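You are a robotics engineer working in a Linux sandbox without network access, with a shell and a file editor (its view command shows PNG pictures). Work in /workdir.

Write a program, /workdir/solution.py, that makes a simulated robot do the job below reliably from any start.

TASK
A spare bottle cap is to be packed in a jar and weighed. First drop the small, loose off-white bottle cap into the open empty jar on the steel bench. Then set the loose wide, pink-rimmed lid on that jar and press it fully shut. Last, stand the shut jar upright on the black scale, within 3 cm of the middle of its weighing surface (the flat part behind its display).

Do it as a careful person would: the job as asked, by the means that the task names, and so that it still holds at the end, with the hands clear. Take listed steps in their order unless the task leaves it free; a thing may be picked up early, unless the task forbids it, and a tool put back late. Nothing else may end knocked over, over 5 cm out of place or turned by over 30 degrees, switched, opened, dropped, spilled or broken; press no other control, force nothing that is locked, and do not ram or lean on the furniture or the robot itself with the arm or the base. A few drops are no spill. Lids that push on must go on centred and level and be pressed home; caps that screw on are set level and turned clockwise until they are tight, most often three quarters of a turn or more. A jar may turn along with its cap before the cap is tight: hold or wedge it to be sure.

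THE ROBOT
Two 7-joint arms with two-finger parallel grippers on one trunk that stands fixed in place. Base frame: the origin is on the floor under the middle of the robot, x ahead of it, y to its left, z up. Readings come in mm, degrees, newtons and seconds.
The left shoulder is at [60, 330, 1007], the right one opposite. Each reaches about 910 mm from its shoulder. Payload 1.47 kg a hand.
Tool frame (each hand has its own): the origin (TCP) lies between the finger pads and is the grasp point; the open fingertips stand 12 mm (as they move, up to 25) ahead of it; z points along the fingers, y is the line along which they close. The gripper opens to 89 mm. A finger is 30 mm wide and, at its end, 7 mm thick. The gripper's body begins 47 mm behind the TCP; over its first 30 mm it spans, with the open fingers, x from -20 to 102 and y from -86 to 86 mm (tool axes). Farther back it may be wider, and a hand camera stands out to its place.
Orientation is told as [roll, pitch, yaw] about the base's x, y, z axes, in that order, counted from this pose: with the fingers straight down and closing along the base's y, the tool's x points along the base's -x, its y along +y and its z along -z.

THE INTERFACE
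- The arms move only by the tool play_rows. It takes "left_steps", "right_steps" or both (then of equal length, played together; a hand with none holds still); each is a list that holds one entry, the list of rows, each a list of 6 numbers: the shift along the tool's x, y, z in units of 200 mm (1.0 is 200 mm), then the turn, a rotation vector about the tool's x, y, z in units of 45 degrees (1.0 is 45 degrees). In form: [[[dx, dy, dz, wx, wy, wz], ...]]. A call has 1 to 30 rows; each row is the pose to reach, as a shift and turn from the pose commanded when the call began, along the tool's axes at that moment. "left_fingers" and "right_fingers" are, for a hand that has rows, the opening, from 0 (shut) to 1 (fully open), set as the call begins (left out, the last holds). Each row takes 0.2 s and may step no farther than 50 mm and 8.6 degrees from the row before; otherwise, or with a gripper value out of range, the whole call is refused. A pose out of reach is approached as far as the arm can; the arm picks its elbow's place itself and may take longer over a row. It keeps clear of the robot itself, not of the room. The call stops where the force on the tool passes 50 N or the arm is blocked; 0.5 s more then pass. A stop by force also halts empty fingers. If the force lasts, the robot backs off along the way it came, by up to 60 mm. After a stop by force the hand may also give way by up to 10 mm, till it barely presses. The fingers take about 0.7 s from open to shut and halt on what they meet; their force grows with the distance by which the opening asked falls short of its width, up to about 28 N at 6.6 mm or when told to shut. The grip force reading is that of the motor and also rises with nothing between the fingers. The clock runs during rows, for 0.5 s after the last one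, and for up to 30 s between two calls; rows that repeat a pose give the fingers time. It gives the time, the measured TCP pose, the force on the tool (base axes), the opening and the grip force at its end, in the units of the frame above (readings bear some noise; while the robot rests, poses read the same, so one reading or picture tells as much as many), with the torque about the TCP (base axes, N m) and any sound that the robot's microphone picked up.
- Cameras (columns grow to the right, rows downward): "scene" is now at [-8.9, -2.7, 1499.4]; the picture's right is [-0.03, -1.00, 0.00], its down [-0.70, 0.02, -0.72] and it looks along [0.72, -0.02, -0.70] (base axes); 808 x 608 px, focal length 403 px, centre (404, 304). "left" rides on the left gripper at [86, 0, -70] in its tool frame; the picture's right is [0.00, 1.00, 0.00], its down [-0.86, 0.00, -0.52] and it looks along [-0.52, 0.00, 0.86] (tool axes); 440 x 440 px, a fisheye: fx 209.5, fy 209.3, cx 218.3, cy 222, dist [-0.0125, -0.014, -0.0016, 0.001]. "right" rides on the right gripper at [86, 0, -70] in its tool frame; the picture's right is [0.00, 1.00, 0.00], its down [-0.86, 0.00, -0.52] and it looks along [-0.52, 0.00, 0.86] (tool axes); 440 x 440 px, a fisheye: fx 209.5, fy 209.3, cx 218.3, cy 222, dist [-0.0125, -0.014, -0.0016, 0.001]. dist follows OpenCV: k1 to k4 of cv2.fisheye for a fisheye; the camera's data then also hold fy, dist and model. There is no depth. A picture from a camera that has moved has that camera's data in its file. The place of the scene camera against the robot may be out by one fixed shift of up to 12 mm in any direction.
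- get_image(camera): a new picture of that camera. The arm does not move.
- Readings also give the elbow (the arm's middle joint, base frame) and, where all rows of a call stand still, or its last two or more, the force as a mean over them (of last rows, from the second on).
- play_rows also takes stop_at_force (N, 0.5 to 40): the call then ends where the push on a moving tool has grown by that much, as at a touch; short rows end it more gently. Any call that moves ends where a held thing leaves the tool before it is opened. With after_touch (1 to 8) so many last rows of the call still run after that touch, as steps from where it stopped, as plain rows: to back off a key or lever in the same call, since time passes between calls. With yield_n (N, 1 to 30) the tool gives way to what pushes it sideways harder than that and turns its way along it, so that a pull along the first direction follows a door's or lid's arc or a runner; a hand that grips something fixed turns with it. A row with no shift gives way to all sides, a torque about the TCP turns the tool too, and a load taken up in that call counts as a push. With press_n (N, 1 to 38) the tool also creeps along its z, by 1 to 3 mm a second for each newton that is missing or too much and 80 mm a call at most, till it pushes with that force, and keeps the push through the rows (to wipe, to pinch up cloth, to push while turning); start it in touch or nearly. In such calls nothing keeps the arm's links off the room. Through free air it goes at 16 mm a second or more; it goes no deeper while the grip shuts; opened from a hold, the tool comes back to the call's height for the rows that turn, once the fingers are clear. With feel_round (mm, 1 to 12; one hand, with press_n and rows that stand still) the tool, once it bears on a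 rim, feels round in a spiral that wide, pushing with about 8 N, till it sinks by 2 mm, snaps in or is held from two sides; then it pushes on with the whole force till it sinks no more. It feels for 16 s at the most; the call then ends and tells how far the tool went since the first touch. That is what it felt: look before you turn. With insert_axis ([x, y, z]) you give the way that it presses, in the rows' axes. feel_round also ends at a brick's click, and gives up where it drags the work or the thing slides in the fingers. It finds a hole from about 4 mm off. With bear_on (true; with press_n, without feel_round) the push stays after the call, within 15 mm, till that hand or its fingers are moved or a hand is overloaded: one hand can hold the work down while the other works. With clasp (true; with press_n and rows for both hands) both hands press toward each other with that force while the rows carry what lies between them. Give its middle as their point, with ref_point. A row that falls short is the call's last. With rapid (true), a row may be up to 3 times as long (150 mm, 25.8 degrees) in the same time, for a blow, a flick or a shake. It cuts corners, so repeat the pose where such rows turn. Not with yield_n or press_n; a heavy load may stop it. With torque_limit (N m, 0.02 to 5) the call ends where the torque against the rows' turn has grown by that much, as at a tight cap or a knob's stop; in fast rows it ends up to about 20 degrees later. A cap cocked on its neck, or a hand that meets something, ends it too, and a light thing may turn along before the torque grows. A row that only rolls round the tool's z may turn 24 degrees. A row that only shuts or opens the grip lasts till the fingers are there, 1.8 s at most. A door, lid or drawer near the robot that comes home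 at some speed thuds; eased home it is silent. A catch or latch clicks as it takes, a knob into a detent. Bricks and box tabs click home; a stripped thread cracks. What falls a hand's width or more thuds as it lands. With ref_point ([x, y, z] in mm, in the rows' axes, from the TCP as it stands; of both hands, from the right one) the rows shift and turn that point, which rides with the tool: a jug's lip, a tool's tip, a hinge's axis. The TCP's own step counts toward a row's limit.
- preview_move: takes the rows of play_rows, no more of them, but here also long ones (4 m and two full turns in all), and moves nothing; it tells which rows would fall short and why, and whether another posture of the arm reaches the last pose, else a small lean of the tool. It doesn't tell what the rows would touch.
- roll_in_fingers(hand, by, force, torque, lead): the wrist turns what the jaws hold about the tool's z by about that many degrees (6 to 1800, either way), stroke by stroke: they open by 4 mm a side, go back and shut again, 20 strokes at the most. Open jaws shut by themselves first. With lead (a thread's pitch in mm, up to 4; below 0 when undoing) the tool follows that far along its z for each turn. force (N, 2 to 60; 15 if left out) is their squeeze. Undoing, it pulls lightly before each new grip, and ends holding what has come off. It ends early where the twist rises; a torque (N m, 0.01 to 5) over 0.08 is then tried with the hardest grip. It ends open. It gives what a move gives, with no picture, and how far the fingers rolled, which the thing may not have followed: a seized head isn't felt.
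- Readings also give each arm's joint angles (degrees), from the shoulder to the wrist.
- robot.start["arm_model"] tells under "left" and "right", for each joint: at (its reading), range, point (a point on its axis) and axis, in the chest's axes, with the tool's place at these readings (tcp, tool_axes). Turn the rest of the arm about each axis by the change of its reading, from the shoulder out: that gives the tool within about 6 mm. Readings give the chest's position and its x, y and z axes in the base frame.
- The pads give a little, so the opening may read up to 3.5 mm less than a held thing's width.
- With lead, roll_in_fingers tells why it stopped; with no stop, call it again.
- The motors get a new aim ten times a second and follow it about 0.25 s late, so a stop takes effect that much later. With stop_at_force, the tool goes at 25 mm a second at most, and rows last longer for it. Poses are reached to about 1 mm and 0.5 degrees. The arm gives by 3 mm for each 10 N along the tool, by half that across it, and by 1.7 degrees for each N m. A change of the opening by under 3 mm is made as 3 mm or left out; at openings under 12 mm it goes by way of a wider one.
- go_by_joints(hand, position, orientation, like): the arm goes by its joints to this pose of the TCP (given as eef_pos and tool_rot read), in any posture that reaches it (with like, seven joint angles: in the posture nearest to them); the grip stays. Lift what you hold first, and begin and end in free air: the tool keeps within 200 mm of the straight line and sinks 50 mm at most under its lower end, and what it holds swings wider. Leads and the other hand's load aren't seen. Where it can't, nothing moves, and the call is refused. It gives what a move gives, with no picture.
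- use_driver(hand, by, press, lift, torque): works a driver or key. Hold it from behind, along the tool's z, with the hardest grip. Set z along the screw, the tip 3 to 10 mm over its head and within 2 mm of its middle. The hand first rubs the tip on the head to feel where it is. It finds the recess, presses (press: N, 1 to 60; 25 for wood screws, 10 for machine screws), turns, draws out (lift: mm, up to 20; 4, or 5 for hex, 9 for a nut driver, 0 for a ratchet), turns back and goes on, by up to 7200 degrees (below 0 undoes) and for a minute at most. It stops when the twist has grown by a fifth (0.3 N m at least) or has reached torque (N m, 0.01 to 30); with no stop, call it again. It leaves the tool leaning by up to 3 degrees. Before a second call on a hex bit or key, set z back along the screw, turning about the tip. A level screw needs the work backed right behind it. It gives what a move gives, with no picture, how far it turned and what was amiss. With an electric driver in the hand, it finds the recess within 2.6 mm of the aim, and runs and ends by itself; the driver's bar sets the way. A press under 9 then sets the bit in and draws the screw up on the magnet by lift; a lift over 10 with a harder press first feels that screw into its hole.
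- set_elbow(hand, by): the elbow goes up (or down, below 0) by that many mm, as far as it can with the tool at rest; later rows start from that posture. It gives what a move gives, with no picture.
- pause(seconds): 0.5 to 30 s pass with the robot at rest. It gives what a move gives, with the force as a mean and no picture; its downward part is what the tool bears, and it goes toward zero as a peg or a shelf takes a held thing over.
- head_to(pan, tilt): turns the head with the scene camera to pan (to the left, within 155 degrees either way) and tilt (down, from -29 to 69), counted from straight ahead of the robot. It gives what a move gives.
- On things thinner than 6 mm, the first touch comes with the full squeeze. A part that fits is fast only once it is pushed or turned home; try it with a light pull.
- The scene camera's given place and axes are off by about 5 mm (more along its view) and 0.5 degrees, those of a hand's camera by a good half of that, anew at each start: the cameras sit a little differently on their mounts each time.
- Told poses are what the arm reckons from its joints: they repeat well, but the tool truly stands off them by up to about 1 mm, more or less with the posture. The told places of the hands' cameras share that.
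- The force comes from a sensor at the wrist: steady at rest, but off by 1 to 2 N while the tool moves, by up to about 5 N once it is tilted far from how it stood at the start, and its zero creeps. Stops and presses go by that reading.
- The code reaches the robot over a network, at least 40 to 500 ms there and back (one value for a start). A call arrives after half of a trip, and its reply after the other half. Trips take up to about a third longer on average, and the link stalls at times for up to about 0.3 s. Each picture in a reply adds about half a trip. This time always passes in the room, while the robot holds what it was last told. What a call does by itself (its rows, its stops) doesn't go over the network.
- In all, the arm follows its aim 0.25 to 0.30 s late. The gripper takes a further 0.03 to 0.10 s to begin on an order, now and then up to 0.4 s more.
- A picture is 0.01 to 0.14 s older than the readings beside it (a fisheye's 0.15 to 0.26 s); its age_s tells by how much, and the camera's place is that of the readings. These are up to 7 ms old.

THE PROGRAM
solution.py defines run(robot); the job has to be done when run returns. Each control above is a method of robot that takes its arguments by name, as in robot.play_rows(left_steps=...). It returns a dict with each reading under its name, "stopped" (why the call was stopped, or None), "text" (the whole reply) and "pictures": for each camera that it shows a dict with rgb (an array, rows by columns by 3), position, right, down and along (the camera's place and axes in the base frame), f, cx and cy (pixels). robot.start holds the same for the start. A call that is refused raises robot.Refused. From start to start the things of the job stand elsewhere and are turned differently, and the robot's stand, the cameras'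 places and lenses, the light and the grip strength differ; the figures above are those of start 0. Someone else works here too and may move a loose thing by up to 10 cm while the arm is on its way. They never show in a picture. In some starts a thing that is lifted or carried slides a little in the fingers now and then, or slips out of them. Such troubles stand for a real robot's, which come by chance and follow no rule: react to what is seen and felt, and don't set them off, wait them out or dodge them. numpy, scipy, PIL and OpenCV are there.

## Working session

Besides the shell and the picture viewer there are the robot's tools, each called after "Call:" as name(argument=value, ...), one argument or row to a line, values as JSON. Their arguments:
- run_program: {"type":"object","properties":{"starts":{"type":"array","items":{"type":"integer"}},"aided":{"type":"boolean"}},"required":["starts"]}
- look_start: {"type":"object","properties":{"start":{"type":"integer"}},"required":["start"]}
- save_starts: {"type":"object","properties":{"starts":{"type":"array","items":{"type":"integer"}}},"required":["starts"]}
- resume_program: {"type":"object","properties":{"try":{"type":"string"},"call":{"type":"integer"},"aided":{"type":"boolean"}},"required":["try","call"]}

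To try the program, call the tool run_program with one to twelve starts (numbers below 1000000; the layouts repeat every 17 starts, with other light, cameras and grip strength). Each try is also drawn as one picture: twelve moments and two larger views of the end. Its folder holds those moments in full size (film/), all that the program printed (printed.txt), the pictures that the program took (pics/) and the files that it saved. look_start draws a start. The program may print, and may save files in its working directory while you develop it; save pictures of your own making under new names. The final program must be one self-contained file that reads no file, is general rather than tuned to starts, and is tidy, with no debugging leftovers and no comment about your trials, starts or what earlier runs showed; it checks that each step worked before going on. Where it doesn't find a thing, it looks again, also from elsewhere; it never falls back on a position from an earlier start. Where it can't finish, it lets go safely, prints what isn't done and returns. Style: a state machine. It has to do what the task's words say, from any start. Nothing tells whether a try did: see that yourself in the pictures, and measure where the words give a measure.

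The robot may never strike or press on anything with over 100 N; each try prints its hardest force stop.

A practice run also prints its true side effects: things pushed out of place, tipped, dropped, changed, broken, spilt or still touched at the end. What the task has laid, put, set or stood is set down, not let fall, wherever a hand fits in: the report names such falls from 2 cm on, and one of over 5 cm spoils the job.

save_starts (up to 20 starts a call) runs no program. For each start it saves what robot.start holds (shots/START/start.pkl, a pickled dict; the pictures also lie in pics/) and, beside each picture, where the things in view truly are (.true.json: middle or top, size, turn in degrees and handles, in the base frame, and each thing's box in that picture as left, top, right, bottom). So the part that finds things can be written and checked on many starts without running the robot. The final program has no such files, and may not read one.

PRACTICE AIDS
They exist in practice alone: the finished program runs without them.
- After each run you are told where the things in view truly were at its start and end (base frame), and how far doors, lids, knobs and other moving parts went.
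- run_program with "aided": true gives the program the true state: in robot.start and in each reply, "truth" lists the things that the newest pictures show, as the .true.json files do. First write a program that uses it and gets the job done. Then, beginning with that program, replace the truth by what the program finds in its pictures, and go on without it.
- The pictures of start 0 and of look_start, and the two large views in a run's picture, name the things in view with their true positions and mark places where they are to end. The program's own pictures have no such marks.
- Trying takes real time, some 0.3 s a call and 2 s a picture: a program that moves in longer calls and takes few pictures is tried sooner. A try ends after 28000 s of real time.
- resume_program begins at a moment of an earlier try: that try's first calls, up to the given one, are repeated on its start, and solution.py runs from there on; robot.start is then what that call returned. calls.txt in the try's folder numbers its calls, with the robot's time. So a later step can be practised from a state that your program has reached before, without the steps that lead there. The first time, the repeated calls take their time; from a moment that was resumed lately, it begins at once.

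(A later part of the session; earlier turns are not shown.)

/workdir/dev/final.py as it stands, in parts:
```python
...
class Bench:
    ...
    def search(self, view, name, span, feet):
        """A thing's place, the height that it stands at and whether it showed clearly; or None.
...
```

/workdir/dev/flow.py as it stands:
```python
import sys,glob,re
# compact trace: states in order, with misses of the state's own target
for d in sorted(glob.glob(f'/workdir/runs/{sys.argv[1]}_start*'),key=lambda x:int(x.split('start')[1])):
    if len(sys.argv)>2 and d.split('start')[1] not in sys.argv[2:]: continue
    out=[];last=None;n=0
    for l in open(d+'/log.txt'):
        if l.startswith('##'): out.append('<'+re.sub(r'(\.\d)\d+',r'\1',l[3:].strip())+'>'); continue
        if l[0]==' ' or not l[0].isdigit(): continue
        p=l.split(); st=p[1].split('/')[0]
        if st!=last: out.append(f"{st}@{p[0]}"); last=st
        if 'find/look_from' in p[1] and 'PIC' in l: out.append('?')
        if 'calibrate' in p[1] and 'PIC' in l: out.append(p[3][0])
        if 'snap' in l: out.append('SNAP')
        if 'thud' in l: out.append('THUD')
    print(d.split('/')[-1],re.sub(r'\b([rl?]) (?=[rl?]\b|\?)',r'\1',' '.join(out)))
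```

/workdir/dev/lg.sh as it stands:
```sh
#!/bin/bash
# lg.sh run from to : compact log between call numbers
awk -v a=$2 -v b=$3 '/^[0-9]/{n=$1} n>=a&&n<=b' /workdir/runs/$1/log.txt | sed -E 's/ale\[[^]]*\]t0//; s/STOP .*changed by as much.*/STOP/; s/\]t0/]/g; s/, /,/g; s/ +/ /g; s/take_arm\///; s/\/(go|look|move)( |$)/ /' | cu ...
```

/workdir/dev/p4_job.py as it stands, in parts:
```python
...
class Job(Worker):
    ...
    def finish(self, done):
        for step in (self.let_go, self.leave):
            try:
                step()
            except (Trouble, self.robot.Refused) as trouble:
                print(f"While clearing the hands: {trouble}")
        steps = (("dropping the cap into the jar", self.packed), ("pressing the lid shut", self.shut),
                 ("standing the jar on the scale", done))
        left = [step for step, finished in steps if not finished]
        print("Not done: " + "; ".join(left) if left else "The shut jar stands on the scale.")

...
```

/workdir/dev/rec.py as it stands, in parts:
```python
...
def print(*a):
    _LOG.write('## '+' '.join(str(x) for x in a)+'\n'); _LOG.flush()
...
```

Call:
run_program(
  starts=[113,119,120,121,122,123,124,125,126,127,128,129],
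)

```text
start 113: the program ran to its end; ended at 200 s after 123 calls; force stops 0; side effects: none; picture: runs/016_start113/film.png
truly, at the start (base frame, mm): aloe gel cap middle [570.0, -287.0, 889.0], turned 180.0 degrees; used cream jar middle [590.0, -94.0, 905.0], turned -97.0 degrees; kitchen scale pan top [666.0, 113.0, 898.0], turned -90.0 degrees; kitchen scale tare button middle [562.0, 58.0, 899.0], slid to -0.0 (shut 0.0, open 2.0); kitchen scale middle [648.0, 113.0, 889.0], turned -90.0 degrees; lid middle [638.0, -397.0, 1081.0], turned -85.0 degrees; lid middle [580.0, -187.0, 885.0], turned 180.0 degrees; aloe gel flip lid middle [570.0, -287.0, 902.0], turned to -0.0 degrees (shut 0.0, open 150.0)
truly, at the end (base frame, mm): used cream jar middle [667.0, 109.0, 923.0], turned -86.0 degrees; kitchen scale pan top [666.0, 113.0, 898.0], turned -90.0 degrees; lid middle [638.0, -397.0, 1081.0], turned -85.0 degrees; mouthwash bottle middle [638.0, -397.0, 986.0], turned -85.0 degrees; stacking box middle [678.0, 483.0, 970.0], turned -90.0 degrees
truly, parts that move: kitchen scale tare button slides from 0 (shut) to 2 (open) mm: -0 at the start, -0 to -0 on the way, -0 at the end; aloe gel flip lid turns from 0 (shut) to 150 (open) degrees: -0 at the start, -0 to -0 on the way, -0 at the end; shampoo bottle flip lid turns from 0 (shut) to 150 (open) degrees: -0 at the start, -0 to -0 on the way, -0 at the end; right bench drawer slides from 0 (shut) to 360 (open) mm: 0 at the start, 0 to 0 on the way, 0 at the end; middle bench drawer slides from 0 (shut) to 360 (open) mm: 0 at the start, 0 to 0 on the way, 0 at the end

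start 119: the program ran to its end; ended at 173 s after 117 calls; force stops 0; side effects: none; picture: runs/016_start119/film.png
truly, at the start (base frame, mm): aloe gel cap middle [570.0, -252.0, 889.0], turned 180.0 degrees; used cream jar middle [547.0, -4.0, 905.0], turned -95.0 degrees; kitchen scale pan top [666.0, 148.0, 898.0], turned -90.0 degrees; lid middle [638.0, -362.0, 1081.0], turned -85.0 degrees; kitchen scale tare button middle [562.0, 93.0, 899.0], slid to -0.0 (shut 0.0, open 2.0); aloe gel flip lid middle [570.0, -252.0, 902.0], turned to -0.0 degrees (shut 0.0, open 150.0); lid middle [580.0, -152.0, 885.0], turned 180.0 degrees; mouthwash bottle middle [638.0, -362.0, 986.0], turned -85.0 degrees; kitchen scale middle [648.0, 148.0, 889.0], turned -90.0 degrees; shampoo bottle flip lid middle [770.0, -272.0, 1080.0], turned to -0.0 degrees (shut 0.0, open 150.0)
truly, at the end (base frame, mm): used cream jar middle [666.0, 149.0, 923.0], turned -77.0 degrees; kitchen scale pan top [666.0, 148.0, 898.0], turned -90.0 degrees; lid middle [638.0, -362.0, 1081.0], turned -85.0 degrees; mouthwash bottle middle [638.0, -362.0, 986.0], turned -85.0 degrees; stacking box middle [678.0, 518.0, 970.0], turned -90.0 degrees
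truly, parts that move: kitchen scale tare button slides from 0 (shut) to 2 (open) mm: -0 at the start, -0 to -0 on the way, -0 at the end; aloe gel flip lid turns from 0 (shut) to 150 (open) degrees: -0 at the start, -0 to -0 on the way, -0 at the end; shampoo bottle flip lid turns from 0 (shut) to 150 (open) degrees: -0 at the start, -0 to -0 on the way, -0 at the end; right bench drawer slides from 0 (shut) to 360 (open) mm: 0 at the start, 0 to 0 on the way, 0 at the end; middle bench drawer slides from 0 (shut) to 360 (open) mm: 0 at the start, 0 to 0 on the way, 0 at the end

start 120: the program ran to its end; ended at 167 s after 132 calls; force stops 0; side effects: none; picture: runs/016_start120/film.png
truly, at the start (base frame, mm): aloe gel cap middle [570.0, -260.0, 889.0], turned 180.0 degrees; used cream jar middle [585.0, -23.0, 905.0], turned -134.0 degrees; kitchen scale pan top [666.0, 140.0, 898.0], turned -90.0 degrees; kitchen scale tare button middle [562.0, 85.0, 899.0], slid to -0.0 (shut 0.0, open 2.0); lid middle [638.0, -370.0, 1081.0], turned -85.0 degrees; kitchen scale middle [648.0, 140.0, 889.0], turned -90.0 degrees; aloe gel flip lid middle [570.0, -260.0, 902.0], turned to -0.0 degrees (shut 0.0, open 150.0); lid middle [580.0, -160.0, 885.0], turned 180.0 degrees; mouthwash bottle middle [638.0, -370.0, 986.0], turned -85.0 degrees
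truly, at the end (base frame, mm): used cream jar middle [666.0, 138.0, 923.0], turned -118.0 degrees; kitchen scale pan top [666.0, 140.0, 898.0], turned -90.0 degrees; lid middle [638.0, -370.0, 1081.0], turned -85.0 degrees; mouthwash bottle middle [638.0, -370.0, 986.0], turned -85.0 degrees; stacking box middle [678.0, 510.0, 970.0], turned -90.0 degrees
truly, parts that move: kitchen scale tare button slides from 0 (shut) to 2 (open) mm: -0 at the start, -0 to -0 on the way, -0 at the end; aloe gel flip lid turns from 0 (shut) to 150 (open) degrees: -0 at the start, -0 to -0 on the way, -0 at the end; shampoo bottle flip lid turns from 0 (shut) to 150 (open) degrees: -0 at the start, -0 to -0 on the way, -0 at the end; right bench drawer slides from 0 (shut) to 360 (open) mm: 0 at the start, 0 to 0 on the way, 0 at the end; middle bench drawer slides from 0 (shut) to 360 (open) mm: 0 at the start, 0 to 0 on the way, 0 at the end

start 121: the program ran to its end; ended at 189 s after 134 calls; force stops 0; side effects: none; picture: runs/016_start121/film.png
truly, at the start (base frame, mm): aloe gel cap middle [570.0, -289.0, 889.0], turned 180.0 degrees; used cream jar middle [618.0, -31.0, 905.0], turned -109.0 degrees; kitchen scale pan top [666.0, 111.0, 898.0], turned -90.0 degrees; kitchen scale tare button middle [562.0, 56.0, 899.0], slid to -0.0 (shut 0.0, open 2.0); lid middle [638.0, -399.0, 1081.0], turned -85.0 degrees; aloe gel flip lid middle [570.0, -289.0, 902.0], turned to -0.0 degrees (shut 0.0, open 150.0); lid middle [580.0, -189.0, 885.0], turned 180.0 degrees; kitchen scale middle [648.0, 111.0, 889.0], turned -90.0 degrees; mouthwash bottle middle [638.0, -399.0, 986.0], turned -85.0 degrees
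truly, at the end (base frame, mm): used cream jar middle [666.0, 111.0, 923.0], turned -96.0 degrees; kitchen scale pan top [666.0, 111.0, 898.0], turned -90.0 degrees; lid middle [638.0, -399.0, 1081.0], turned -85.0 degrees; mouthwash bottle middle [638.0, -399.0, 986.0], turned -85.0 degrees; stacking box middle [678.0, 481.0, 970.0], turned -90.0 degrees
truly, parts that move: kitchen scale tare button slides from 0 (shut) to 2 (open) mm: -0 at the start, -0 to -0 on the way, -0 at the end; aloe gel flip lid turns from 0 (shut) to 150 (open) degrees: -0 at the start, -0 to 0.1 on the way, -0 at the end; shampoo bottle flip lid turns from 0 (shut) to 150 (open) degrees: -0 at the start, -0 to -0 on the way, -0 at the end; right bench drawer slides from 0 (shut) to 360 (open) mm: 0 at the start, 0 to 0 on the way, 0 at the end; middle bench drawer slides from 0 (shut) to 360 (open) mm: 0 at the start, 0 to 0 on the way, 0 at the end

start 122: the program ran to its end; ended at 296 s after 208 calls; force stops 0; side effects: none; picture: runs/016_start122/film.png
truly, at the start (base frame, mm): aloe gel cap middle [620.0, -221.0, 889.0], turned 180.0 degrees; used cream jar middle [631.0, 42.0, 905.0], turned 175.0 degrees; kitchen scale pan top [716.0, 179.0, 898.0], turned -90.0 degrees; aloe gel flip lid middle [620.0, -221.0, 902.0], turned to -0.0 degrees (shut 0.0, open 150.0); kitchen scale tare button middle [612.0, 124.0, 899.0], slid to -0.0 (shut 0.0, open 2.0); lid middle [688.0, -331.0, 1081.0], turned -85.0 degrees; lid middle [630.0, -121.0, 885.0], turned 180.0 degrees; mouthwash bottle middle [688.0, -331.0, 986.0], turned -85.0 degrees; kitchen scale middle [698.0, 179.0, 889.0], turned -90.0 degrees
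truly, at the end (base frame, mm): used cream jar middle [716.0, 179.0, 923.0], turned -172.0 degrees; kitchen scale pan top [716.0, 179.0, 898.0], turned -90.0 degrees; lid middle [688.0, -331.0, 1081.0], turned -85.0 degrees; mouthwash bottle middle [688.0, -331.0, 986.0], turned -85.0 degrees
truly, parts that move: aloe gel flip lid turns from 0 (shut) to 150 (open) degrees: -0 at the start, -0 to 0.1 on the way, -0 at the end; kitchen scale tare button slides from 0 (shut) to 2 (open) mm: -0 at the start, -0 to -0 on the way, -0 at the end; shampoo bottle flip lid turns from 0 (shut) to 150 (open) degrees: -0 at the start, -0 to -0 on the way, -0 at the end; right bench drawer slides from 0 (shut) to 360 (open) mm: 0 at the start, 0 to 0 on the way, 0 at the end; middle bench drawer slides from 0 (shut) to 360 (open) mm: 0 at the start, 0 to 0 on the way, 0 at the end

start 123: the program ran to its end; ended at 148 s after 100 calls; force stops 0; side effects: none; picture: runs/016_start123/film.png
truly, at the start (base frame, mm): aloe gel cap middle [570.0, -299.0, 889.0], turned 180.0 degrees; used cream jar middle [622.0, -97.0, 905.0], turned 53.0 degrees; kitchen scale pan top [666.0, 101.0, 898.0], turned -90.0 degrees; kitchen scale tare button middle [562.0, 46.0, 899.0], slid to -0.0 (shut 0.0, open 2.0); aloe gel flip lid middle [570.0, -299.0, 902.0], turned to -0.0 degrees (shut 0.0, open 150.0); lid middle [580.0, -199.0, 885.0], turned 180.0 degrees; lid middle [638.0, -409.0, 1081.0], turned -85.0 degrees; kitchen scale middle [648.0, 101.0, 889.0], turned -90.0 degrees; mouthwash bottle middle [638.0, -409.0, 986.0], turned -85.0 degrees
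truly, at the end (base frame, mm): aloe gel cap middle [671.0, 101.0, 911.0], turned -80.0 degrees; used cream jar middle [669.0, 101.0, 923.0], turned 66.0 degrees; kitchen scale pan top [666.0, 101.0, 898.0], turned -90.0 degrees; lid middle [638.0, -409.0, 1081.0], turned -85.0 degrees; mouthwash bottle middle [638.0, -409.0, 986.0], turned -85.0 degrees; stacking box middle [678.0, 471.0, 970.0], turned -90.0 degrees
truly, parts that move: kitchen scale tare button slides from 0 (shut) to 2 (open) mm: -0 at the start, -0 to -0 on the way, -0 at the end; aloe gel flip lid turns from 0 (shut) to 150 (open) degrees: -0 at the start, -0 to -0 on the way, -0 at the end; shampoo bottle flip lid turns from 0 (shut) to 150 (open) degrees: -0 at the start, -0 to -0 on the way, -0 at the end; right bench drawer slides from 0 (shut) to 360 (open) mm: 0 at the start, 0 to 0 on the way, 0 at the end; middle bench drawer slides from 0 (shut) to 360 (open) mm: 0 at the start, 0 to 0 on the way, 0 at the end

start 124: the program ran to its end; ended at 152 s after 115 calls; force stops 0; side effects: none; picture: runs/016_start124/film.png
truly, at the start (base frame, mm): aloe gel cap middle [570.0, -321.0, 889.0], turned 180.0 degrees; used cream jar middle [616.0, -78.0, 905.0], turned 116.0 degrees; kitchen scale pan top [666.0, 79.0, 898.0], turned -90.0 degrees; lid middle [638.0, -431.0, 1081.0], turned -85.0 degrees; aloe gel flip lid middle [570.0, -321.0, 902.0], turned to -0.0 degrees (shut 0.0, open 150.0); lid middle [580.0, -221.0, 885.0], turned 180.0 degrees; kitchen scale middle [648.0, 79.0, 889.0], turned -90.0 degrees; mouthwash bottle middle [638.0, -431.0, 986.0], turned -85.0 degrees
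truly, at the end (base frame, mm): aloe gel cap middle [662.0, 90.0, 911.0], turned -82.0 degrees; used cream jar middle [665.0, 78.0, 923.0], turned 125.0 degrees; kitchen scale pan top [666.0, 79.0, 898.0], turned -90.0 degrees; lid middle [638.0, -431.0, 1081.0], turned -85.0 degrees; mouthwash bottle middle [638.0, -431.0, 986.0], turned -85.0 degrees; stacking box middle [678.0, 449.0, 970.0], turned -90.0 degrees
truly, parts that move: aloe gel flip lid turns from 0 (shut) to 150 (open) degrees: -0 at the start, -0 to -0 on the way, -0 at the end; shampoo bottle flip lid turns from 0 (shut) to 150 (open) degrees: -0 at the start, -0 to -0 on the way, -0 at the end; right bench drawer slides from 0 (shut) to 360 (open) mm: 0 at the start, 0 to 0 on the way, 0 at the end; middle bench drawer slides from 0 (shut) to 360 (open) mm: 0 at the start, 0 to 0 on the way, 0 at the end; kitchen scale tare button slides from 0 (shut) to 2 (open) mm: -0 at the start, -0 to -0 on the way, -0 at the end

start 125: the program ran to its end; ended at 207 s after 119 calls; force stops 0; side effects: none; picture: runs/016_start125/film.png
truly, at the start (base frame, mm): aloe gel cap middle [620.0, -243.0, 889.0], turned 180.0 degrees; used cream jar middle [591.0, -49.0, 905.0], turned 127.0 degrees; kitchen scale pan top [716.0, 157.0, 898.0], turned -90.0 degrees; aloe gel flip lid middle [620.0, -243.0, 902.0], turned to -0.0 degrees (shut 0.0, open 150.0); lid middle [688.0, -353.0, 1081.0], turned -85.0 degrees; kitchen scale tare button middle [612.0, 102.0, 899.0], slid to -0.0 (shut 0.0, open 2.0); lid middle [630.0, -143.0, 885.0], turned 180.0 degrees; mouthwash bottle middle [688.0, -353.0, 986.0], turned -85.0 degrees
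truly, at the end (base frame, mm): used cream jar middle [716.0, 158.0, 923.0], turned 149.0 degrees; kitchen scale pan top [716.0, 157.0, 898.0], turned -90.0 degrees; lid middle [688.0, -353.0, 1081.0], turned -85.0 degrees; mouthwash bottle middle [688.0, -353.0, 986.0], turned -85.0 degrees
truly, parts that move: aloe gel flip lid turns from 0 (shut) to 150 (open) degrees: -0 at the start, -0 to -0 on the way, -0 at the end; kitchen scale tare button slides from 0 (shut) to 2 (open) mm: -0 at the start, -0 to -0 on the way, -0 at the end; shampoo bottle flip lid turns from 0 (shut) to 150 (open) degrees: -0 at the start, -0 to -0 on the way, -0 at the end; right bench drawer slides from 0 (shut) to 360 (open) mm: 0 at the start, 0 to 0 on the way, 0 at the end; middle bench drawer slides from 0 (shut) to 360 (open) mm: 0 at the start, 0 to 0 on the way, 0 at the end

start 126: the program ran to its end; ended at 367 s after 247 calls; force stops 0; side effects: none; picture: runs/016_start126/film.png
truly, at the start (base frame, mm): aloe gel cap middle [663.0, -160.0, 889.0], turned 180.0 degrees; used cream jar middle [676.0, 37.0, 905.0], turned -80.0 degrees; kitchen scale pan top [759.0, 240.0, 898.0], turned -90.0 degrees
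truly, at the end (base frame, mm): used cream jar middle [758.0, 237.0, 923.0], turned -53.0 degrees; kitchen scale pan top [759.0, 240.0, 898.0], turned -90.0 degrees; lid middle [731.0, -270.0, 1081.0], turned -85.0 degrees
truly, parts that move: aloe gel flip lid turns from 0 (shut) to 150 (open) degrees: -0 at the start, -0 to -0 on the way, -0 at the end; shampoo bottle flip lid turns from 0 (shut) to 150 (open) degrees: -0 at the start, -0 to -0 on the way, -0 at the end; right bench drawer slides from 0 (shut) to 360 (open) mm: 0 at the start, 0 to 0 on the way, 0 at the end; kitchen scale tare button slides from 0 (shut) to 2 (open) mm: -0 at the start, -0 to -0 on the way, -0 at the end; middle bench drawer slides from 0 (shut) to 360 (open) mm: 0 at the start, 0 to 0 on the way, 0 at the end; left bench drawer slides from 0 (shut) to 360 (open) mm: 0 at the start, 0 to 0 on the way, 0 at the end

start 127: the program ran to its end; ended at 241 s after 140 calls; force stops 0; side effects: none; picture: runs/016_start127/film.png
truly, at the start (base frame, mm): aloe gel cap middle [570.0, -295.0, 889.0], turned 180.0 degrees; used cream jar middle [583.0, -52.0, 905.0], turned 33.0 degrees; kitchen scale pan top [666.0, 105.0, 898.0], turned -90.0 degrees; kitchen scale tare button middle [562.0, 50.0, 899.0], slid to -0.0 (shut 0.0, open 2.0); kitchen scale middle [648.0, 105.0, 889.0], turned -90.0 degrees; lid middle [638.0, -405.0, 1081.0], turned -85.0 degrees
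truly, at the end (base frame, mm): used cream jar middle [666.0, 106.0, 923.0], turned 49.0 degrees; kitchen scale pan top [666.0, 105.0, 898.0], turned -90.0 degrees; lid middle [638.0, -405.0, 1081.0], turned -85.0 degrees; mouthwash bottle middle [638.0, -405.0, 986.0], turned -85.0 degrees; stacking box middle [678.0, 475.0, 970.0], turned -90.0 degrees
truly, parts that move: kitchen scale tare button slides from 0 (shut) to 2 (open) mm: -0 at the start, -0 to -0 on the way, -0 at the end; aloe gel flip lid turns from 0 (shut) to 150 (open) degrees: -0 at the start, -0 to -0 on the way, -0 at the end; shampoo bottle flip lid turns from 0 (shut) to 150 (open) degrees: -0 at the start, -0 to -0 on the way, -0 at the end; right bench drawer slides from 0 (shut) to 360 (open) mm: 0 at the start, 0 to 0 on the way, 0 at the end; middle bench drawer slides from 0 (shut) to 360 (open) mm: 0 at the start, 0 to 0 on the way, 0 at the end

start 128: the program ran to its end; ended at 206 s after 135 calls; force stops 0; side effects: none; picture: runs/016_start128/film.png
truly, at the start (base frame, mm): aloe gel cap middle [570.0, -255.0, 889.0], turned 180.0 degrees; used cream jar middle [608.0, -28.0, 905.0], turned 84.0 degrees; kitchen scale pan top [666.0, 145.0, 898.0], turned -90.0 degrees; lid middle [638.0, -365.0, 1081.0], turned -85.0 degrees; aloe gel flip lid middle [570.0, -255.0, 902.0], turned to -0.0 degrees (shut 0.0, open 150.0); mouthwash bottle middle [638.0, -365.0, 986.0], turned -85.0 degrees; lid middle [580.0, -155.0, 885.0], turned 180.0 degrees; kitchen scale tare button middle [562.0, 90.0, 899.0], slid to -0.0 (shut 0.0, open 2.0); shampoo bottle flip lid middle [770.0, -275.0, 1080.0], turned to -0.0 degrees (shut 0.0, open 150.0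); kitchen scale middle [648.0, 145.0, 889.0], turned -90.0 degrees; shampoo bottle middle [770.0, -275.0, 977.0], turned 180.0 degrees
truly, at the end (base frame, mm): used cream jar middle [668.0, 144.0, 923.0], turned 100.0 degrees; kitchen scale pan top [666.0, 145.0, 898.0], turned -90.0 degrees; lid middle [638.0, -365.0, 1081.0], turned -85.0 degrees; mouthwash bottle middle [638.0, -365.0, 986.0], turned -85.0 degrees; stacking box middle [678.0, 515.0, 970.0], turned -90.0 degrees
truly, parts that move: aloe gel flip lid turns from 0 (shut) to 150 (open) degrees: -0 at the start, -0 to -0 on the way, -0 at the end; kitchen scale tare button slides from 0 (shut) to 2 (open) mm: -0 at the start, -0 to -0 on the way, -0 at the end; shampoo bottle flip lid turns from 0 (shut) to 150 (open) degrees: -0 at the start, -0 to -0 on the way, -0 at the end; right bench drawer slides from 0 (shut) to 360 (open) mm: 0 at the start, 0 to 0 on the way, 0 at the end; middle bench drawer slides from 0 (shut) to 360 (open) mm: 0 at the start, 0 to 0 on the way, 0 at the end

start 129: the program ran to its end; ended at 176 s after 104 calls; force stops 0; side effects: none; picture: runs/016_start129/film.png
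truly, at the start (base frame, mm): aloe gel cap middle [570.0, -325.0, 889.0], turned 180.0 degrees; used cream jar middle [615.0, -69.0, 905.0], turned -26.0 degrees; kitchen scale pan top [666.0, 75.0, 898.0], turned -90.0 degrees; kitchen scale tare button middle [562.0, 20.0, 899.0], slid to -0.0 (shut 0.0, open 2.0); aloe gel flip lid middle [570.0, -325.0, 902.0], turned to -0.0 degrees (shut 0.0, open 150.0); lid middle [638.0, -435.0, 1081.0], turned -85.0 degrees; lid middle [580.0, -225.0, 885.0], turned 180.0 degrees; kitchen scale middle [648.0, 75.0, 889.0], turned -90.0 degrees; mouthwash bottle middle [638.0, -435.0, 986.0], turned -85.0 degrees
truly, at the end (base frame, mm): aloe gel cap middle [668.0, 73.0, 911.0], turned -102.0 degrees; used cream jar middle [668.0, 73.0, 923.0], turned -18.0 degrees; kitchen scale pan top [666.0, 75.0, 898.0], turned -90.0 degrees; lid middle [638.0, -435.0, 1081.0], turned -85.0 degrees; mouthwash bottle middle [638.0, -435.0, 986.0], turned -85.0 degrees; stacking box middle [678.0, 445.0, 970.0], turned -90.0 degrees
truly, parts that move: kitchen scale tare button slides from 0 (shut) to 2 (open) mm: -0 at the start, -0 to -0 on the way, -0 at the end; aloe gel flip lid turns from 0 (shut) to 150 (open) degrees: -0 at the start, -0 to 0.1 on the way, -0 at the end; shampoo bottle flip lid turns from 0 (shut) to 150 (open) degrees: -0 at the start, -0 to -0 on the way, -0 at the end; right bench drawer slides from 0 (shut) to 360 (open) mm: 0 at the start, 0 to 0 on the way, 0 at the end; middle bench drawer slides from 0 (shut) to 360 (open) mm: 0 at the start, 0 to 0 on the way, 0 at the end
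```

```bash
cd /workdir; python3 dev/flow.py 016 | sed -E 's/<tap [^>]*>/t/g; s/The shut jar stands on the scale./OK/; s/survey@1 fetch_cap@[56] r+ //'
```

```text
016_start113 drop_cap@28 check_cap@35 fetch_lid@43 seat_lid@54 t t press_lid@71 SNAP fetch_jar@81 lllllll set_jar@109 check_jar@116 survey@119 <OK> <t 199.5 calls 123>
016_start119 drop_cap@28 check_cap@35 fetch_lid@43 seat_lid@54 t press_lid@63 SNAP fetch_jar@75 lllllll set_jar@103 check_jar@110 survey@113 <OK> <t 172.7 calls 117>
016_start120 drop_cap@29 check_cap@36 fetch_lid@44 seat_lid@55 t t t t press_lid@80 SNAP fetch_jar@90 lllllll set_jar@118 check_jar@125 survey@128 <OK> <t 167.1 calls 132>
016_start121 drop_cap@28 <DROP_CAP: the cap slipped out of the fingers> recover@29 survey@32 fetch_cap@37 drop_cap@47 check_cap@54 fetch_lid@62 seat_lid@73 t press_lid@82 SNAP fetch_jar@92 lllllll set_jar@120 check_jar@127 survey@130 <OK> <t 188.3 calls 134>
016_start122 drop_cap@28 check_cap@37 fetch_lid@45 seat_lid@56 t t t t t t t t t t t t t t t t t press_lid@154 SNAP fetch_jar@166 lllllll set_jar@194 check_jar@201 survey@204 <OK> <t 295.8 calls 208>
016_start123 drop_cap@28 check_cap@35 fetch_lid@43 seat_lid@54 t press_lid@65 SNAP fetch_jar@75 set_jar@86 check_jar@93 survey@96 <OK> <t 148.0 calls 100>
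016_start124 drop_cap@28 check_cap@35 fetch_lid@43 seat_lid@54 t t t t press_lid@80 SNAP fetch_jar@90 set_jar@101 check_jar@108 survey@111 <OK> <t 151.7 calls 115>
016_start125 drop_cap@29 check_cap@36 fetch_lid@44 seat_lid@55 t t press_lid@71 SNAP fetch_jar@81 lllll set_jar@105 check_jar@112 survey@115 <OK> <t 206.0 calls 119>
016_start126 drop_cap@28 <DROP_CAP: the jar was not found near its last place> recover@40 survey@49 move_jar@54 survey@68 fetch_cap@73 drop_cap@83 check_cap@90 fetch_lid@98 seat_lid@109 t t t t t t t t t t t t t t press_lid@195 SNAP fetch_jar@205 lllllll set_jar@233 check_jar@240 survey@243 <OK> <t 366.8 calls 247>
016_start127 drop_cap@29 check_cap@36 fetch_lid@44 seat_lid@55 t t t t t press_lid@86 SNAP fetch_jar@98 lllllll set_jar@126 check_jar@133 survey@136 <OK> <t 240.0 calls 140>
016_start128 drop_cap@29 check_cap@36 fetch_lid@44 seat_lid@55 t t t t press_lid@83 SNAP fetch_jar@93 lllllll set_jar@121 check_jar@128 survey@131 <OK> <t 205.4 calls 135>
016_start129 drop_cap@28 check_cap@39 fetch_lid@47 seat_lid@58 t press_lid@67 SNAP fetch_jar@79 set_jar@90 check_jar@97 survey@100 <OK> <t 175.7 calls 104>
```

```bash
cd /workdir; for s in 122 126 127 128 120 124; do echo == $s; grep -E "## tap|mount" runs/016_start$s/log.txt | tr '\n' ';' | sed 's/## tap//g; s/  */ /g'; echo; done; dev/lg.sh 016_start122 54 66 200; dev/lg.sh 016_start122 112 124 200
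```

```text
== 122
 mount [-0.9 -1.4 3. -0. -0. 0. ] 0.28 [5]; mount [-0.9 -1.1 2.1 -0.1 -0. 0. ] 0.27 [5, 3]; [ 0.2 -0.2 48.8]; [-0.7 1.2 48.9]; [ 0.2 -0.2 48.6]; [-0.7 -0.2 48.7]; [ 0.2 1.1 49. ]; [ 1.6 0.4 48.8]; [ 0. -1.5 48.9]; [ 0.7 -0.7 48.6]; [-1.2 -0.1 48.8]; [ 1.2 0.5 48.8]; [-0.7 -0.8 48.7]; [ 0.4 1.3 48.5]; [ 0.4 0.5 48.6]; [-0.1 -0.2 48.6]; [-0.5 1.2 49.1]; [-0.2 -0.7 48.6]; [ 1.6 -0.4 44.5]; mount [ 2.1 1.9 0.4 -0.1 0.2 0.1] 0.33 [5];
== 126
 mount [-1.4 0.8 3. -0. -0. 0.1] 0.22 [5]; mount [-1.4 1.2 2.6 -0. 0. 0.1] 0.21 [5, 3]; [-0.2 -0.1 49.1]; [ 1. 0.1 49.2]; [-0.5 0.3 49.1]; [ 0.4 0. 48.7]; [-0.8 -0.8 48.5]; [ 0.1 1.2 48.8]; [ 1.1 -1. 49.1]; [-2.2 0.5 49. ]; [-0.1 -1.3 49. ]; [-1.5 2. 48.9]; [-0.4 0.8 49.2]; [ 1.9 2. 49.2]; [ 0.5 0.9 48.8]; [ 0.3 -0. 44.6]; mount [-2.6 1.6 2.2 -0.1 -0. 0. ] 0.26 [5];
== 127
 mount [-0.3 -0.9 -0.6 -0. -0. 0.2] 0.33 [5]; mount [-0.4 -1. -0.9 -0. 0. 0.2] 0.3 [5, 3]; [ 0.1 0.6 48.4]; [-0.2 0.1 48.6]; [-0.3 0.4 48.5]; [-0.2 -1.5 48.6]; [ 0.9 -0.1 44.4]; mount [ 2.5 -0. 3.2 -0. 0.1 0.1] 0.34 [5];
== 128
 mount [ 2.3 0. 4.1 0. 0.1 -0.1] 0.27 [5]; mount [ 2.3 0.1 3.9 0. 0.1 -0.1] 0.23 [5, 3]; [-0.2 0.4 48.7]; [-0. 0.4 49.2]; [ 0.5 -0.5 49.1]; [-0.3 -0.9 44.6]; mount [-1.4 -0.4 2.9 0.1 0. -0.1] 0.29 [5];
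== 120
 mount [-1.1 1.6 1.4 0. -0.3 -0. ] 0.46 [5]; mount [-1.2 1.8 1.1 -0. -0.2 0. ] 0.45 [5, 3]; [ 0.2 -0.2 48.9]; [-0.1 0.4 48.3]; [-0.2 -0.5 48.8]; [ 0.5 0.5 44.7]; mount [ 3.2 0.4 1.5 -0.1 0. 0. ] 0.59 [5];
== 124
 mount [ 1.8 -1.3 -3. -0. 0.1 -0.1] 0.36 [5]; mount [ 1.9 -0.9 -3.9 -0.1 0.1 -0.1] 0.33 [5, 3]; [ 0.2 -0.1 48.3]; [-0.1 0.6 48.9]; [-0.1 -0.3 48.5]; [ 1. -0.1 44.3];
54 fetch_lid/lift/rise t86.5 r [628.9,-120.7,914.8] [0.0,-5.9,2.0] F[-0.1,0.0,0.0] g71.7 
55 fetch_lid/lift PIC right 
 load [ 0.4 0.9 20.3] lean 6.0 foot [ 630.6 -119.7 894.6] tilt 0.6
 saw jar[633.2 43.4] missed [] j0.53 j0.37
56 seat_lid/sight_jar/carry t89.2 r [654.3,-42.9,960.1] [0.0,-6.1,15.2] F[-0.2,0.1,0.1] g70.7 
57 seat_lid/sight_jar PIC right 
 load [ 0.7 0.5 20.7] lean 6.0 foot [655.6 -42. 939.5] tilt 0.3
 saw jar[631. 42.7] missed [] j0.73
58 seat_lid/carry t91.6 r [629.4,41.8,960.3] [0.0,-6.1,15.2] F[0.0,-0.2,-0.1] g70.7 
59 seat_lid PIC right 
 load [ 0.6 0.9 20.5] lean 6.0 foot [630.6 43.1 939.9] tilt 0.6
60 seat_lid/g/tap/settle t93.2 r [629.0,40.9,953.6] [0.0,-6.1,15.2] F[-0.3,-0.2,-0.1] g70.7 
61 seat_lid/g/tap/settle t94.3 r [630.3,41.9,952.6] [0.0,-6.1,15.2] F[-0.2,0.0,0.0] g70.7 
62 seat_lid/g/tap/settle t95.5 r [629.5,40.7,952.8] [0.2,-5.7,14.7] F[-0.3,0.0,0.1] g70.7 
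63 seat_lid/g/tap/lower t97.8 r [629.9,41.6,949.8] [0.1,-5.8,14.7] F[-0.3,0.1,0.7] g70.7 STOP
64 seat_lid/g/tap PIC right 
 load [ 0.5 0.5 20.3] lean 6.0 foot [631.2 42.5 929.6] tilt 0.4
## tap [ 0.2 -0.2 48.8]
65 seat_lid/rise t99.3 r [629.8,41.4,952.9] [0.2,-5.7,14.7] F[-0.1,0.3,-0.2] g70.7 
66 seat_lid/g/tap/settle t100.5 r [628.5,41.4,952.9] [0.0,-6.2,15.2] F[0.0,0.0,-0.1] g70.7 
112 seat_lid/g/tap PIC right 
 load [ 0.4 0.7 20.6] lean 6.0 foot [630.3 41.9 929.5] tilt 0.4
## tap [-0.7 -0.8 48.7]
113 seat_lid/rise t156.9 r [628.8,40.6,953.3] [0.2,-5.8,15.2] F[-0.4,0.2,-0.1] g70.7 
114 seat_lid/g/tap/settle t158.1 r [629.0,41.9,953.2] [0.2,-5.8,15.2] F[-0.3,0.1,0.0] g70.7 
115 seat_lid/g/tap/settle t159.3 r [629.9,42.7,953.0] [0.1,-6.3,14.7] F[-0.3,0.3,-0.1] g70.7 
116 seat_lid/g/tap/settle t160.4 r [629.8,42.8,953.5] [-0.4,-6.1,15.3] F[-0.6,0.1,-0.1] g70.7 
117 seat_lid/g/tap/lower t162.4 r [630.0,42.9,949.8] [-0.4,-6.1,15.3] F[-0.3,0.2,0.2] g70.7 STOP
118 seat_lid/g/tap PIC right 
 load [ 0.5 0.8 20.5] lean 6.0 foot [631.4 44. 929.3] tilt 0.6
## tap [ 0.4 1.3 48.5]
119 seat_lid/rise t164.0 r [629.7,42.9,953.0] [-0.4,-6.2,15.3] F[-0.2,0.4,-0.3] g70.7 
120 seat_lid/rise t165.2 r [628.9,42.8,960.2] [-0.4,-6.2,15.3] F[-0.1,-0.1,-0.4] g70.7 
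121 seat_lid/sight_jar/carry t167.2 r [652.5,-44.0,960.5] [0.1,-6.1,15.1] F[-0.4,0.2,0.0] g70.7 
122 seat_lid/sight_jar PIC right 
 load [ 0.4 0.9 20.3] lean 6.0 foot [653.9 -42.6 940.3] tilt 0.6
 saw jar[630.8 42.8] missed [] j0.70
123 seat_lid/carry t169.6 r [629.7,41.3,959.1] [0.1,-5.9,15.1] F[-0.2,0.1,-0.3] g70.4 
124 seat_lid PIC right 
 load [ 0.6 0.6 21. ] lean 2.7 foot [631. 42.3 938.1] tilt 3.2
```

```bash
cd /workdir; dev/lg.sh 016_start126 17 68 170 | grep -v "^ load"
```

```text
17 fetch_cap/calibrate/look_from t32.1 r [645.8,-58.7,995.8] [0.0,0.0,4.0] F[-0.3,0.2,-0.3] g88.8 
18 fetch_cap/calibrate/look_from PIC right 
 saw cap[ 662. -160.] lid[672.6 -60.7]h0.8t0.2 missed ['jar'] l0.87 j0.07 j0.49 c0.74
19 fetch_cap/hover_over t36.0 r [660.3,-154.9,994.5] [0.1,-15.0,-69.3] F[0.0,0.5,-0.3] g58.1 
20 fetch_cap/hover_over/find PIC right 
 saw cap[ 662.5 -160. ] lid[673.1 -60.6]h0.0t0.9 missed ['jar'] l0.90 j0.25 c0.80
21 fetch_cap/hover_over t38.0 r [660.1,-155.3,943.5] [0.0,-15.0,-69.2] F[-0.1,0.4,0.0] g58.1 
22 fetch_cap/hover_over/find PIC right 
 saw cap[ 662.5 -159.5] lid[673.5 -60.5]h-0.3t0.5 missed ['jar'] l0.91 j0.21 c0.54 c0.54
23 fetch_cap/descend t40.0 r [661.3,-155.2,943.5] [0.1,-15.0,-69.2] F[-0.5,0.5,-0.3] g58.1 
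24 fetch_cap/descend/lower t42.2 r [661.2,-154.7,917.5] [0.0,-15.0,-69.2] F[-0.4,0.6,0.1] g58.1 
25 fetch_cap/lift/grip/set_gap t43.7 r [661.1,-154.7,917.5] [0.0,-15.0,-69.2] F[-0.3,0.5,0.1] g28.9 
26 fetch_cap/lift/rise t44.9 r [661.5,-155.1,931.5] [0.1,-15.0,-69.2] F[0.0,0.0,-0.2] g28.9 
27 fetch_cap/lift PIC right 
 saw lid[673.4 -60.7]h-0.5t0.6 missed ['jar'] l0.91 j0.25
28 drop_cap/sight_jar/carry t49.1 r [689.4,-33.2,978.7] [-0.1,-14.9,12.6] F[0.1,0.8,-0.4] g28.9 
29 drop_cap/sight_jar PIC right 
 saw lid[673. -59.7]h0.1t0.3 missed ['jar'] l0.90 j0.13 j0.26
30 drop_cap/sight_jar/carry t51.0 r [689.4,-33.4,978.7] [-0.2,-14.9,13.1] F[0.0,0.3,-0.4] g28.9 
31 drop_cap/sight_jar PIC right 
 saw lid[673.4 -59.7]h0.1t0.4 missed ['jar'] l0.89 j0.14 j0.26
32 drop_cap/sight_jar/carry t53.0 r [689.4,-33.4,978.7] [-0.2,-14.9,13.1] F[-0.1,0.1,-0.3] g28.9 
33 drop_cap/sight_jar PIC right 
 saw lid[673.4 -59.7]h0.1t0.3 missed ['jar'] l0.89 j0.13 j0.28
34 drop_cap/sight_jar/carry t54.9 r [689.4,-33.4,978.7] [-0.2,-14.9,13.1] F[-0.1,0.5,-0.2] g28.9 
35 drop_cap/sight_jar PIC right 
 saw lid[673.3 -59.6]h0.2t0.5 missed ['jar'] l0.89 j0.12 j0.28
36 drop_cap/sight_jar/carry t56.9 r [689.5,-33.7,977.7] [0.3,-15.1,13.0] F[0.1,0.3,0.1] g28.9 
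37 drop_cap/sight_jar PIC right 
 saw lid[673.1 -59.9]h0.3t0.0 missed ['jar'] l0.89 j0.12 j0.26
38 drop_cap/sight_jar/carry t58.8 r [689.6,-33.5,978.2] [0.3,-15.1,13.0] F[-0.5,0.3,0.0] g28.9 
39 drop_cap/sight_jar PIC right 
 saw lid[673.1 -59.9]h-0.0t0.3 missed ['jar'] l0.90 j0.13 j0.26
## DROP_CAP: the jar was not found near its last place
40 recover/let_go PIC right 
 saw lid[673.1 -59.9]h0.2t0.1 missed ['jar'] l0.90 j0.17 j0.26
41 recover/let_go/carry t63.9 r [660.7,-154.2,926.8] [-0.3,-15.0,-69.3] F[-0.1,0.3,-0.6] g28.9 
42 recover/let_go/set_down/lower t67.2 r [661.0,-154.5,917.5] [-0.2,-15.0,-69.2] F[0.1,0.4,0.2] g28.9 STOP
43 recover/let_go/set_down/set_gap t68.4 r [661.0,-154.6,917.4] [-0.2,-15.0,-69.2] F[0.0,0.5,-0.2] g46.7 
44 recover/let_go/set_down/rise t70.0 r [661.1,-154.7,950.9] [-0.2,-15.0,-69.2] F[-0.3,0.5,0.0] g46.7 
45 recover/let_go/set_gap t71.2 r [661.1,-154.8,950.9] [-0.2,-15.0,-69.2] F[-0.2,0.5,0.0] g62.9 
46 recover/let_go/rise t72.9 r [660.8,-154.2,990.7] [0.0,-14.9,-69.2] F[0.2,0.4,-0.4] g62.9 
47 recover/let_go/set_gap t74.1 r [660.8,-154.2,990.5] [-0.1,-15.0,-69.2] F[-0.2,0.3,-0.1] g88.8 
48 recover PIC right 
 saw cap[ 662.3 -159.3] lid[673.4 -60.7]h-0.3t1.0 missed ['jar'] l0.90 j0.27 c0.82
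49 survey/overviews/leave t77.7 r [419.3,-154.4,1139.3] [0.1,-0.1,-4.1] F[-0.2,0.4,-0.2] g88.8 
50 survey/overviews/leave/park t80.1 r [328.6,-400.0,1199.4] [0.1,-0.3,-40.0] F[-0.1,0.1,-0.2] g88.8 
51 survey/overviews/leave/park t81.4 r [330.2,-399.6,1199.8] [0.0,-0.3,-39.9] F[-0.3,0.1,-0.1] g88.8 
52 survey/overviews t82.7 r [330.0,-399.8,1199.8] [0.0,-0.3,-40.0] F[-0.4,0.2,0.0] g88.8 
53 survey/overviews PIC scene 
 saw cap[ 663.3 -158.3] jar[752.1 14.8] lid[673.4 -60.7]h-0.3~ scale[739.1 234.8] missed [] l0.82 j0.04 j0.64 c0.85
54 move_jar/enter t87.5 r [420.0,14.6,1140.6] [0.2,0.3,13.5] F[-0.1,-0.1,0.2] g88.8 
55 move_jar/take_jar/hover_over t91.1 r [744.2,14.0,1011.4] [0.1,-26.9,8.4] F[-0.5,0.3,-0.6] g88.8 
56 move_jar/take_jar/hover_over/find PIC right 
 saw jar[755.6 17. ] lid[673.3 -60. ]h0.1t0.6 missed ['cap'] l0.91 j0.53 j0.53 c0.19
57 move_jar/take_jar/hover_over t93.5 r [748.2,15.7,960.5] [0.0,-26.9,8.3] F[-0.1,0.1,0.0] g88.8 
58 move_jar/take_jar/hover_over/find PIC right 
 saw jar[753.1 18.1] lid[673.3 -59.7]h-0.2t0.3 missed ['cap'] l0.85 j0.60 j0.60 c0.29
59 move_jar/take_jar/descend t95.5 r [752.5,17.7,960.8] [0.1,-27.0,8.3] F[-0.4,0.4,-0.2] g88.8 
60 move_jar/take_jar/descend/lower t97.9 r [753.1,18.3,933.1] [0.1,-27.0,8.3] F[0.1,0.2,-0.1] g88.8 
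61 move_jar/take_jar/lift/grip/set_gap t99.9 r [753.2,18.3,933.1] [0.1,-27.0,8.3] F[-0.1,0.4,0.0] g62.9 
62 move_jar/take_jar/lift/rise t101.1 r [753.3,18.0,947.3] [0.1,-27.0,8.3] F[-0.2,0.3,-0.6] g62.9 
63 move_jar/take_jar/lift PIC right 
 saw lid[673.4 -60.2]h-1.1t0.8 missed ['cap'] l0.71 c0.27
64 move_jar/carry t103.6 r [669.9,49.9,941.4] [0.2,-26.9,13.8] F[-0.2,0.1,-0.7] g62.9 
65 move_jar/set_down/lower t106.9 r [670.0,49.8,933.0] [0.1,-27.0,13.8] F[0.3,0.1,0.7] g62.9 STOP
66 move_jar/set_down/set_gap t108.5 r [670.0,49.8,932.9] [0.1,-26.9,13.8] F[-0.1,0.1,-0.1] g80.7 
67 move_jar/set_down/rise t110.2 r [670.2,50.0,968.7] [0.1,-27.0,13.8] F[-0.4,-0.1,0.1] g80.7 
68 survey/overviews/leave t113.4 r [419.8,49.8,1140.2] [0.0,-0.1,16.8] F[0.0,0.1,0.2] g80.7 
```

```bash
cd /workdir; cat > dev/tapfit.py <<'E'
import glob,re,sys,numpy as np
from scipy import optimize,special
S=[]
for d in sorted(sum([glob.glob(f'/workdir/runs/{g}_start*') for g in sys.argv[1:]],[])):
    cur=[];yaw=0;hand='r'
    for l in open(d+'/log.txt'):
        if 'sight_jar' in l and cur: S.append(cur); cur=[]
        m=re.search(r'tap/lower t\S+ (.) \[[^]]*\] \[([^]]*)\]',l)
        if m: yaw=float(m.group(2).split(',')[2]); hand=m.group(1)
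        if l.startswith('## tap ['):
            x,y,z=map(float,l[8:].strip(' ]\n').split()); a=np.radians(yaw)
            cur.append((x*np.cos(a)+y*np.sin(a),-x*np.sin(a)+y*np.cos(a),z<46.5))
    if cur: S.append(cur)
print(len(S),'visits',sum(map(len,S)),'taps; first ok',np.mean([s[0][2] for s in S]))
t=np.arange(-4,4.01,.1); G=np.stack(np.meshgrid(t,t),-1).reshape(-1,2)
def nll(p):
    mx,my,s,r,w=p; w=abs(w)+.03
    pr=(1+np.sum((G-[mx,my])**2,1)/s**2/4)**-3; pr/=pr.sum(); tot=0
    for v in S:
        L=pr.copy()
        for x,y,ok in v:
            f=special.expit((r-np.hypot(*(G-[x,y]).T))/w); L*=f if ok else 1-f
        tot-=np.log(L.sum()+1e-300)
    return tot
f=optimize.minimize(nll,[0,0,.6,.7,.15],method='Nelder-Mead'); print(np.round(f.x,2),round(f.fun,1))
E
python3 dev/tapfit.py 012 013 015 016
```

```text
41 visits 120 taps; first ok 0.5365853658536586
[-0.01  0.   -0.    0.17  0.7 ] 71.4
```

```bash
cd /workdir; cat >> dev/tapfit.py <<'E'
for s in (.05,.2,.35,.5,.7,1.):
    f=optimize.minimize(lambda q:nll([q[0],q[1],s,q[2],q[3]]),[0,0,.7,.2],method='Nelder-Mead'); print(s,np.round(f.x,2),round(f.fun,1))
A=np.array([t for v in S for t in v]); d=np.hypot(A[:,0],A[:,1])
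for a,b in ((0,.3),(.3,.6),(.6,.9),(.9,1.3),(1.3,3)): k=(d>=a)&(d<b); print(a,b,k.sum(),A[k,2].mean().round(2))
print([ (n,sum(len(v)>n for v in S),round(np.mean([v[n][2] for v in S if len(v)>n]),2)) for n in range(8)])
E
python3 dev/tapfit.py 012 013 015 016; grep -h "tap/lower" runs/01[56]*/log.txt | sed -E 's/.*F\[([^]]*)\].*/\1/' | awk -F, '{s+=$3; if($3>m)m=$3} END{print s/NR,m}'
```

```text
41 visits 120 taps; first ok 0.5365853658536586
[-0.01  0.   -0.    0.17  0.7 ] 71.4
0.05 [ 0.55 -0.11  0.42  0.5 ] 68.4
0.2 [ 0.49 -0.13  0.48  0.45] 68.5
0.35 [ 0.45 -0.16  0.61  0.4 ] 68.8
0.5 [ 0.5  -0.24  0.78  0.45] 69.3
0.7 [ 0.76 -0.47  1.15  0.59] 69.5
1.0 [ 1.4  -1.06  1.95  0.7 ] 69.4
0 0.3 21 0.48
0.3 0.6 30 0.33
0.6 0.9 26 0.35
0.9 1.3 29 0.31
1.3 3 14 0.07
[(0, 41, np.float64(0.54)), (1, 19, np.float64(0.21)), (2, 15, np.float64(0.13)), (3, 13, np.float64(0.31)), (4, 9, np.float64(0.22)), (5, 7, np.float64(0.43)), (6, 4, np.float64(0.0)), (7, 4, np.float64(0.5))]
0.496629  1.2
```

```bash
cd /workdir; ls runs/016_start122; sed -n '70,76p' runs/016_start122/calls.txt | cut -c1-400; grep -rl "torque" runs/*/printed.txt runs/*/log.txt 2>/dev/null | head; ls dev
```

```text
calls.txt
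film
film.png
log.txt
pics
printed.txt
rec.pkl
solution.py
70 105.2 s get_image
71 106.5 s play_rows
72 107.8 s play_rows
73 109.7 s play_rows
74 110.0 s get_image
75 111.3 s play_rows
76 112.5 s play_rows
runs/002_start0/printed.txt
runs/003_start0/printed.txt
base.py
build.sh
capdata.py
captest.py
collect.py
ed.py
final.py
flow.py
jartest.py
lg.sh
mont.py
mounts.pkl
mounttest.py
p1_head.py
p2_vision.py
p3_motion.py
p4_job.py
rec.py
show.py
show2.py
summ.py
surveytest.py
tapfit.py
vt.py
wrap_aided.py
```

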